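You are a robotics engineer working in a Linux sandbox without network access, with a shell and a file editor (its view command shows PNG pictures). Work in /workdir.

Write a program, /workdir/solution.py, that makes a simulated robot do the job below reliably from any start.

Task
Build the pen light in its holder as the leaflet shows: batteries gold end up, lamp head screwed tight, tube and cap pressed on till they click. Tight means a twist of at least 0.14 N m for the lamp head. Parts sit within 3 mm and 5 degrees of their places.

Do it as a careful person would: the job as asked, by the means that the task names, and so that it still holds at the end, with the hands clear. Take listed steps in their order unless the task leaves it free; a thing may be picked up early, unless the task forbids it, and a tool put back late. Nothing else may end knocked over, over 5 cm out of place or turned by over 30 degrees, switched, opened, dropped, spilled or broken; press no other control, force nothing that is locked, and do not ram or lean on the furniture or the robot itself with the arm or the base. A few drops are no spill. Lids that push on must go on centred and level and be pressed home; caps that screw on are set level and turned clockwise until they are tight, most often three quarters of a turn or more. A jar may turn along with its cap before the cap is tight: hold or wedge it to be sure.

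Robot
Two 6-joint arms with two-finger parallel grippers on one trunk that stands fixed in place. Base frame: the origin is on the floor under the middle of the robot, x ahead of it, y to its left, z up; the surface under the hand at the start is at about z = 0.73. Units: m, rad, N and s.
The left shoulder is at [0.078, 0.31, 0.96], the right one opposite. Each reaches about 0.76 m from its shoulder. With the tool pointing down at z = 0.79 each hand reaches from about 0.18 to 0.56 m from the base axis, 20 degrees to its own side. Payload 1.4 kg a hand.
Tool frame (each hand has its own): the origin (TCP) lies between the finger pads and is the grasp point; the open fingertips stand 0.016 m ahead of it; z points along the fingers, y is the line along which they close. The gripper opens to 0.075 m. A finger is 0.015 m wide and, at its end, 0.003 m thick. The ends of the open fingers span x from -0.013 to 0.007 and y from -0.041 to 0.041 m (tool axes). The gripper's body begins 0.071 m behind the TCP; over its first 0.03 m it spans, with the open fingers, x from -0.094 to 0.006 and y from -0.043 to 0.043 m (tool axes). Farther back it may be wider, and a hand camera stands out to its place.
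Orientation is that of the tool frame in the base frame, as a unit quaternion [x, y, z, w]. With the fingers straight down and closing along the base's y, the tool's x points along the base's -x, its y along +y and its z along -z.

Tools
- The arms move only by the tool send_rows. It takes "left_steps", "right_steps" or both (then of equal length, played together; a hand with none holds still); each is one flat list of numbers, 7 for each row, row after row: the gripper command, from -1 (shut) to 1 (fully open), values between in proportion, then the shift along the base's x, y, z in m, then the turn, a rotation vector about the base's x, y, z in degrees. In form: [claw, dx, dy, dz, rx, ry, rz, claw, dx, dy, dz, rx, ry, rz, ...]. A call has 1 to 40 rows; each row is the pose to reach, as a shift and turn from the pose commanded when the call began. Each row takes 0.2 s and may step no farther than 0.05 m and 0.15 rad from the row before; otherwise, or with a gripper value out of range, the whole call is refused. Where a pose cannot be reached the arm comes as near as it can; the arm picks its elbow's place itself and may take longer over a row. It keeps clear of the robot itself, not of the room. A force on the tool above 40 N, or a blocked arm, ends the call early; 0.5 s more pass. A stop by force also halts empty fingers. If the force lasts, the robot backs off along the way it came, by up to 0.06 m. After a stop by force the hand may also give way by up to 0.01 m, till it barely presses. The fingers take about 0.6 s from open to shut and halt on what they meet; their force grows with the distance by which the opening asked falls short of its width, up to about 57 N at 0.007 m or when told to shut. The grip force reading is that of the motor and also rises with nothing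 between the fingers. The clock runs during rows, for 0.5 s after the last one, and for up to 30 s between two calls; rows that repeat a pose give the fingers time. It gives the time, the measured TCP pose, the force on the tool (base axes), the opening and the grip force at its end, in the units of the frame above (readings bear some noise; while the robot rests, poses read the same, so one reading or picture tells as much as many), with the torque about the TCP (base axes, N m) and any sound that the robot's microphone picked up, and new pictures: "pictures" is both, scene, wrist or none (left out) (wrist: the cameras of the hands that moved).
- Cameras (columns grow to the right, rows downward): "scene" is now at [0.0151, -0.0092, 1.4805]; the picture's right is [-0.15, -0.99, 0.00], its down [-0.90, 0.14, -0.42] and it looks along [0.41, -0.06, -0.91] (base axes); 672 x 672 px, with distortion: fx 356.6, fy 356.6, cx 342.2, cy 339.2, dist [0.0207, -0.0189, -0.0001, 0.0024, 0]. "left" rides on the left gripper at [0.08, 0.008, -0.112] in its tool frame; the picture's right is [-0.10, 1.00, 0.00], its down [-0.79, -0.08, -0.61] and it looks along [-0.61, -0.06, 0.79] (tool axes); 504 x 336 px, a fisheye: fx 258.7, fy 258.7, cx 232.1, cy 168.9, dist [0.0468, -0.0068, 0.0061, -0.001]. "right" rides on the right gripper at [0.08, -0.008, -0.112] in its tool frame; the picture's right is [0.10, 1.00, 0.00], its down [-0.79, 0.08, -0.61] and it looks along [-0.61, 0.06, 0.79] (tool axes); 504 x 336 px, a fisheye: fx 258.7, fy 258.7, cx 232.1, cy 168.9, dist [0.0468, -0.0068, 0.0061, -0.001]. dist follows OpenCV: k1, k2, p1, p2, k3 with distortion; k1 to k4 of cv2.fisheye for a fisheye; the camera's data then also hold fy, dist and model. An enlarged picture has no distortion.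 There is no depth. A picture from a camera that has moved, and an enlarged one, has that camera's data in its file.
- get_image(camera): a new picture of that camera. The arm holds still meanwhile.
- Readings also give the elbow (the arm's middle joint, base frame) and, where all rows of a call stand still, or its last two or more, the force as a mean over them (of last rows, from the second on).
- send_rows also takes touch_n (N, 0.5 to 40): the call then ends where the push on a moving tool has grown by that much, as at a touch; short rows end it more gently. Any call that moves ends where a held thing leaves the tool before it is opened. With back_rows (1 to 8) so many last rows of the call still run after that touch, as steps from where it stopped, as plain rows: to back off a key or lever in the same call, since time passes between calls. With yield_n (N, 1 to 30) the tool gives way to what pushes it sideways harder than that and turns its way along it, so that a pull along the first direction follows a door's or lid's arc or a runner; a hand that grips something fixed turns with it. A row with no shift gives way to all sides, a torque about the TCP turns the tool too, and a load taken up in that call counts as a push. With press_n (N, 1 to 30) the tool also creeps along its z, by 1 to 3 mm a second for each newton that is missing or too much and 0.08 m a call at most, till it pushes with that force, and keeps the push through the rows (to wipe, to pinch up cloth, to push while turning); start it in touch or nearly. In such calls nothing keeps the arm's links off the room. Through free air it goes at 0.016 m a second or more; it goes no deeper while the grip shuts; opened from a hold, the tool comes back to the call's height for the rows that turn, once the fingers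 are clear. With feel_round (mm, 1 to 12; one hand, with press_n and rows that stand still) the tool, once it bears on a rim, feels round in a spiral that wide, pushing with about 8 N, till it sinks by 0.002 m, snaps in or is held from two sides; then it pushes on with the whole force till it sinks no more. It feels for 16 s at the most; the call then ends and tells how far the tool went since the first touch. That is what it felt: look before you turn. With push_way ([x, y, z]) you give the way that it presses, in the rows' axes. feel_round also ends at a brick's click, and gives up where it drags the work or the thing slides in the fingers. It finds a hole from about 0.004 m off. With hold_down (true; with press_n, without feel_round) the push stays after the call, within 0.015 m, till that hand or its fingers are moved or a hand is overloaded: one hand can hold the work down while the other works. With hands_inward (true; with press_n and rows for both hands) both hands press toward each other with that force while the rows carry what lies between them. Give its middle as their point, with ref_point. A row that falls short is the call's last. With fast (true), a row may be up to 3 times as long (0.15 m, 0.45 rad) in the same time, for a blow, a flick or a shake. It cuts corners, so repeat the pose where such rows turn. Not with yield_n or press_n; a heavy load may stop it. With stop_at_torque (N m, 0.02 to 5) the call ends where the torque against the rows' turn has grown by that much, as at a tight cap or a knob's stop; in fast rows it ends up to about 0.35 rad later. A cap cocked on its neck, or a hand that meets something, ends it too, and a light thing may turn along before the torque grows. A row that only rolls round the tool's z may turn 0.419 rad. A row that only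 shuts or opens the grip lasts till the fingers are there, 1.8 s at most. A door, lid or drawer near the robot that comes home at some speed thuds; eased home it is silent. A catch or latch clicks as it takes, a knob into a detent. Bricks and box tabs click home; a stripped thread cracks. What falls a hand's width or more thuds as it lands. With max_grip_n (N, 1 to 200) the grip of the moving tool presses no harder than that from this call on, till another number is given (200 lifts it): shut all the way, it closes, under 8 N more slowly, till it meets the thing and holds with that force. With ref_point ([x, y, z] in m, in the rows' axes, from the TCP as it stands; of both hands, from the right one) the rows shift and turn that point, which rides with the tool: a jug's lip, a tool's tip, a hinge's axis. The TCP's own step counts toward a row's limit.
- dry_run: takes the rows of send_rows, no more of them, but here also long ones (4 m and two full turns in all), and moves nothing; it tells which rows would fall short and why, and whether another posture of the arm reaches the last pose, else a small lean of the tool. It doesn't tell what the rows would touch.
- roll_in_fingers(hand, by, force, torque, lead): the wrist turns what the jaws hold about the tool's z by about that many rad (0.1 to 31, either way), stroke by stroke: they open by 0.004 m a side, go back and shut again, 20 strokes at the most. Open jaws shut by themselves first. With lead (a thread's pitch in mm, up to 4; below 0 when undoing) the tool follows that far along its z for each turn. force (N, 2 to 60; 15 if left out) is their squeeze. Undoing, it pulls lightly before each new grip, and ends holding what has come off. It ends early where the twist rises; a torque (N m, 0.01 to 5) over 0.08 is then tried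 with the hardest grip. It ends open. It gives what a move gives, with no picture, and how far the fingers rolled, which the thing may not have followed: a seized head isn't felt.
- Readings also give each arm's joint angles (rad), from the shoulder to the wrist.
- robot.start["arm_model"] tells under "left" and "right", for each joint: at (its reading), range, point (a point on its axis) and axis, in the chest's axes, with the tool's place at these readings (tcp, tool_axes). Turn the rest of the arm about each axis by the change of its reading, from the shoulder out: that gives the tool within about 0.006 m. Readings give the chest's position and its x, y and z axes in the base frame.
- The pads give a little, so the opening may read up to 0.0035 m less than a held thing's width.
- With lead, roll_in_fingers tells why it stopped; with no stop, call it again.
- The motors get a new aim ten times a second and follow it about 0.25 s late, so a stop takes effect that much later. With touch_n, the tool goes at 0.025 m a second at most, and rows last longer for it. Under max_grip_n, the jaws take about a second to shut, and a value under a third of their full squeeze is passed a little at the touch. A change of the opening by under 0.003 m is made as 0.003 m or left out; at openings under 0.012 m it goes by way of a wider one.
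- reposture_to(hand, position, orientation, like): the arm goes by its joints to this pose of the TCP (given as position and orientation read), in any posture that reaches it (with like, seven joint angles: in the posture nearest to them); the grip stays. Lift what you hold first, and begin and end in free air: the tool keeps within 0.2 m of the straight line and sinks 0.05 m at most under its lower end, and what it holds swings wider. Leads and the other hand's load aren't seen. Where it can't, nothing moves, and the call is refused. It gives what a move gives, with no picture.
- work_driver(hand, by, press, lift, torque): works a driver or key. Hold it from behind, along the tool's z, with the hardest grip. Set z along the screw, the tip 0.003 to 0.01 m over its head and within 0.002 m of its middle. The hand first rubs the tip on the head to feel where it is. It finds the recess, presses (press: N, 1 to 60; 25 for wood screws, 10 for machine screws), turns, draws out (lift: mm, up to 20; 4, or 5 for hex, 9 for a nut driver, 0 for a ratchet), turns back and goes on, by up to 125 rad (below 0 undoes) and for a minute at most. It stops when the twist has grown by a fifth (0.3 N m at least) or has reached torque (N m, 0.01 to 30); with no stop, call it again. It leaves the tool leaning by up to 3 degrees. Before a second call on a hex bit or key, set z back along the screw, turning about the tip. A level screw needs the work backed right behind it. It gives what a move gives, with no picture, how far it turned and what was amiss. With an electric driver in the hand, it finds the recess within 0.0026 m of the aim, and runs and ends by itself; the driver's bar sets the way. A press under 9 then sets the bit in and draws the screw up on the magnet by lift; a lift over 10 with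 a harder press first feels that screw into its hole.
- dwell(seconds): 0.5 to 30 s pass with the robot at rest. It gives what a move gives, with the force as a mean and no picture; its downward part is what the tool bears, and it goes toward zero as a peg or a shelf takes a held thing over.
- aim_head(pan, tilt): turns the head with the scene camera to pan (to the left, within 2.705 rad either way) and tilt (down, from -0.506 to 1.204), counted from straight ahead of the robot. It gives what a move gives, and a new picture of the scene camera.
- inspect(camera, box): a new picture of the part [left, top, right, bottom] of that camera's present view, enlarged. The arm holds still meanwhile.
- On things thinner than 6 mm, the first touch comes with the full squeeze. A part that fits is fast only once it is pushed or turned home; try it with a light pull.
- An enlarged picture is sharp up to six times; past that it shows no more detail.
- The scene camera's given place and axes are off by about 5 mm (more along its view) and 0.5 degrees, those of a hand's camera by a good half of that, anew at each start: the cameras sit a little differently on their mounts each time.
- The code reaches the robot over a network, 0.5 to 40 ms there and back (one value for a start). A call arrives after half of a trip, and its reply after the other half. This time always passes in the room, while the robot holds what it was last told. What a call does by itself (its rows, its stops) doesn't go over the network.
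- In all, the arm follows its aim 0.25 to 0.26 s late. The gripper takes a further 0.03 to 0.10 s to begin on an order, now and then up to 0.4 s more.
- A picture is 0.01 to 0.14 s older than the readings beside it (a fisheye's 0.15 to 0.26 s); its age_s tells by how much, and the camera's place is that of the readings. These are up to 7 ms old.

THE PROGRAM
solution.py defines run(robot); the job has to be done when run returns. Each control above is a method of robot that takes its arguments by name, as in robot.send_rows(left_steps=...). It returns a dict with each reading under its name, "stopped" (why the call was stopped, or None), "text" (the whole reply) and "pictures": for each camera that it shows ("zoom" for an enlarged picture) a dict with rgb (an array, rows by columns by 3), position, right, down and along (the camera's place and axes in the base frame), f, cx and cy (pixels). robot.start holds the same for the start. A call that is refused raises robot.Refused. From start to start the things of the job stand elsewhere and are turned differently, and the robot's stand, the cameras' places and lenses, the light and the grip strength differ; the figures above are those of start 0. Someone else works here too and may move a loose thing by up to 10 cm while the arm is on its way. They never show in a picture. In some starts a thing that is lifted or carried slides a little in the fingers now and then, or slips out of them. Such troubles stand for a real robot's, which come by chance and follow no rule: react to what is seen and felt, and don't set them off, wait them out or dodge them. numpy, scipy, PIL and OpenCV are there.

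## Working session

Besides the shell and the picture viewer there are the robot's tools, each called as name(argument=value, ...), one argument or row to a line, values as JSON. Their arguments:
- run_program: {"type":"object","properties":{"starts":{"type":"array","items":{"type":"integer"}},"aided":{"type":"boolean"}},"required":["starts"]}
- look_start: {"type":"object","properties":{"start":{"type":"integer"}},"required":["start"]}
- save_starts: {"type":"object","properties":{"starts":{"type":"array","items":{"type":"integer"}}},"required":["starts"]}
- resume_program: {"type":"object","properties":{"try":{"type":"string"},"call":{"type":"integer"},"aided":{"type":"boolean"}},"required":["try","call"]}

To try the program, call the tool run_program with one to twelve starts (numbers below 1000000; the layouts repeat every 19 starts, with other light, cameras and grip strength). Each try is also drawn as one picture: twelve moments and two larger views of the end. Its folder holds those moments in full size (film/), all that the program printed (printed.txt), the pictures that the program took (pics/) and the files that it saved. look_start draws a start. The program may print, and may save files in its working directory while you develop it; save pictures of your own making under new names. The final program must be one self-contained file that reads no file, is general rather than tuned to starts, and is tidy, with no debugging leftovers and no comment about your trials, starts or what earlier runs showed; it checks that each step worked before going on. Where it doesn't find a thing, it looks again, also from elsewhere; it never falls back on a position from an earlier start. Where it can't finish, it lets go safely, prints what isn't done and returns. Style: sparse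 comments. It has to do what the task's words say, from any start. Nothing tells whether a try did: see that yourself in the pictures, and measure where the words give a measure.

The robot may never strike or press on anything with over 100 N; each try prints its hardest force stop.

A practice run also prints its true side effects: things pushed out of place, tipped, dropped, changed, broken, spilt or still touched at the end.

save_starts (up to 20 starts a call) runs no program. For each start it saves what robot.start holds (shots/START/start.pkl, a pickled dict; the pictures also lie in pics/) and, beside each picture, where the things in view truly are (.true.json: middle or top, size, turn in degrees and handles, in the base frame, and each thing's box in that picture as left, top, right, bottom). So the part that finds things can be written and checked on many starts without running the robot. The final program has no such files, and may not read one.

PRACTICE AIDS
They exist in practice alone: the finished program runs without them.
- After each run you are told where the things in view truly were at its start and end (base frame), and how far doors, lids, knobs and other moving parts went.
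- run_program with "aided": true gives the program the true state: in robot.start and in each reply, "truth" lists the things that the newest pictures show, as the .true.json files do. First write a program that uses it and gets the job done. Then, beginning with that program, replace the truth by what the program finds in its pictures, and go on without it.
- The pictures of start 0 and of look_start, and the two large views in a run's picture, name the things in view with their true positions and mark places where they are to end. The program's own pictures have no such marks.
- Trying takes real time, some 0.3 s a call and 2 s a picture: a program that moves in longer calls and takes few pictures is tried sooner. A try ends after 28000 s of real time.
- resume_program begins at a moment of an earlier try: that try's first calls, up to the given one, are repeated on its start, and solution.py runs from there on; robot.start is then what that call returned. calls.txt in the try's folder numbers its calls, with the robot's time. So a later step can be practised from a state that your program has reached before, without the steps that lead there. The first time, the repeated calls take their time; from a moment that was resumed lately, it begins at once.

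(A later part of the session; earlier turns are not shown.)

```bash
cd /workdir && dev/l 6 | grep -E "   v[0-9]+ . (head|tube|iner| cap)" | awk '{printf "%s %s %s %s %s %s | ", $2,$3,$4,$5,($6 ~ /\// ? $6 : ""),($NF=="REJECTED"?"REJ":"")}'; n=$(dev/l 6 | grep -oE " v[0-9]+" | tail -1 | tr -d ' v'); W=440 dev/m 6 $((n-3)) $((n-1)) $n
```

```text
v3 s iner 0.91/196   | v6 s head 0.78/134   | v7 s tube 0.87/330   | v8 s cap 0.97/64   | v9 l iner 0.92/1077   | v10 r iner 0.85/1225   | v50 r head 0.79/121   | v51 r head 0.84/117   | v52 r head 0.76/83   | v53 r head 0.85/82 0.96/179  | v54 l head 0.76/72 0.97/203  | v55 r head 0.82/82 0.97/153  | v56 l head 0.89/71 0.94/194  | v57 r head 0.79/82 0.99/143  | v58 l head 0.93/71 0.93/190  | v59 l head 0.95/115 0.98/53  | v60 r head 0.89/116 1.00/51  | v62 r head 0.83/119   | v63 r head 0.92/120 0.96/47  | v64 r head 0.91/120 0.94/47  | v65 r head 0.92/120 0.94/47  | v66 r head 0.87/119 0.94/47  | v67 r head 0.82/118 0.96/47  | v68 r head 0.84/119 0.89/47  | v69 r head 0.78/120 0.96/45  | v70 r head 0.83/121 0.96/48  | v71 r head 0.82/121 0.85/48  | v72 r head 0.88/121 0.94/48  | v73 r head 0.91/121 0.94/47  | v74 r head 0.88/121 0.98/46  | v75 r head 0.89/120 0.96/46  | v76 r head 0.89/120 0.94/47  | v77 r tube 0.94/324   | v78 r tube 0.91/294   | v79 r tube 0.88/251   | v80 r tube 0.73/252 0.74/78  | v81 l tube 0.79/195 0.97/151  | v82 r tube 0.72/245 0.89/107  | v83 l tube 0.81/254 0.91/151  | v84 r tube 0.74/251 0.95/94  | v85 l tube 0.81/210 0.97/151  | v86 r tube 0.73/252 0.92/92  | v87 l tube 0.78/209 0.97/150  | v88 r tube 0.75/252 0.91/91  | v89 l tube 0.77/208 0.97/150  | v90 l tube 0.86/330 0.78/104  | v91 r tube 0.87/310 0.68/107  | v92 r iner 0.98/171   | v93 r iner 0.94/196   | v94 r iner 0.92/165   | v95 r iner 0.94/163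 0.88/86  | v96 l iner 0.93/113 0.81/372  | v97 r iner 0.96/165 0.76/127  | v98 l iner 0.93/127 0.78/373  | v99 r iner 0.93/165 0.73/138  | v100 l iner 0.92/127 0.77/375  | v101 l iner 0.63/196 0.86/276  | v102 r iner 0.80/196 0.94/262  | v103 r cap 1.00/68   | v104 r cap 1.00/68   | v105 r cap 1.00/54   | v106 r cap 1.00/53 0.94/177  | v107 l cap 1.00/57 0.85/307  | v108 r cap 1.00/54 0.89/199  | v109 l cap 0.98/57 0.82/308  | v110 r cap 1.00/54 0.91/197  | v111 l cap 0.98/57 0.82/309  | v112 l cap 1.00/68 0.63/188  | v113 r cap 1.00/68 0.93/178  | 
```

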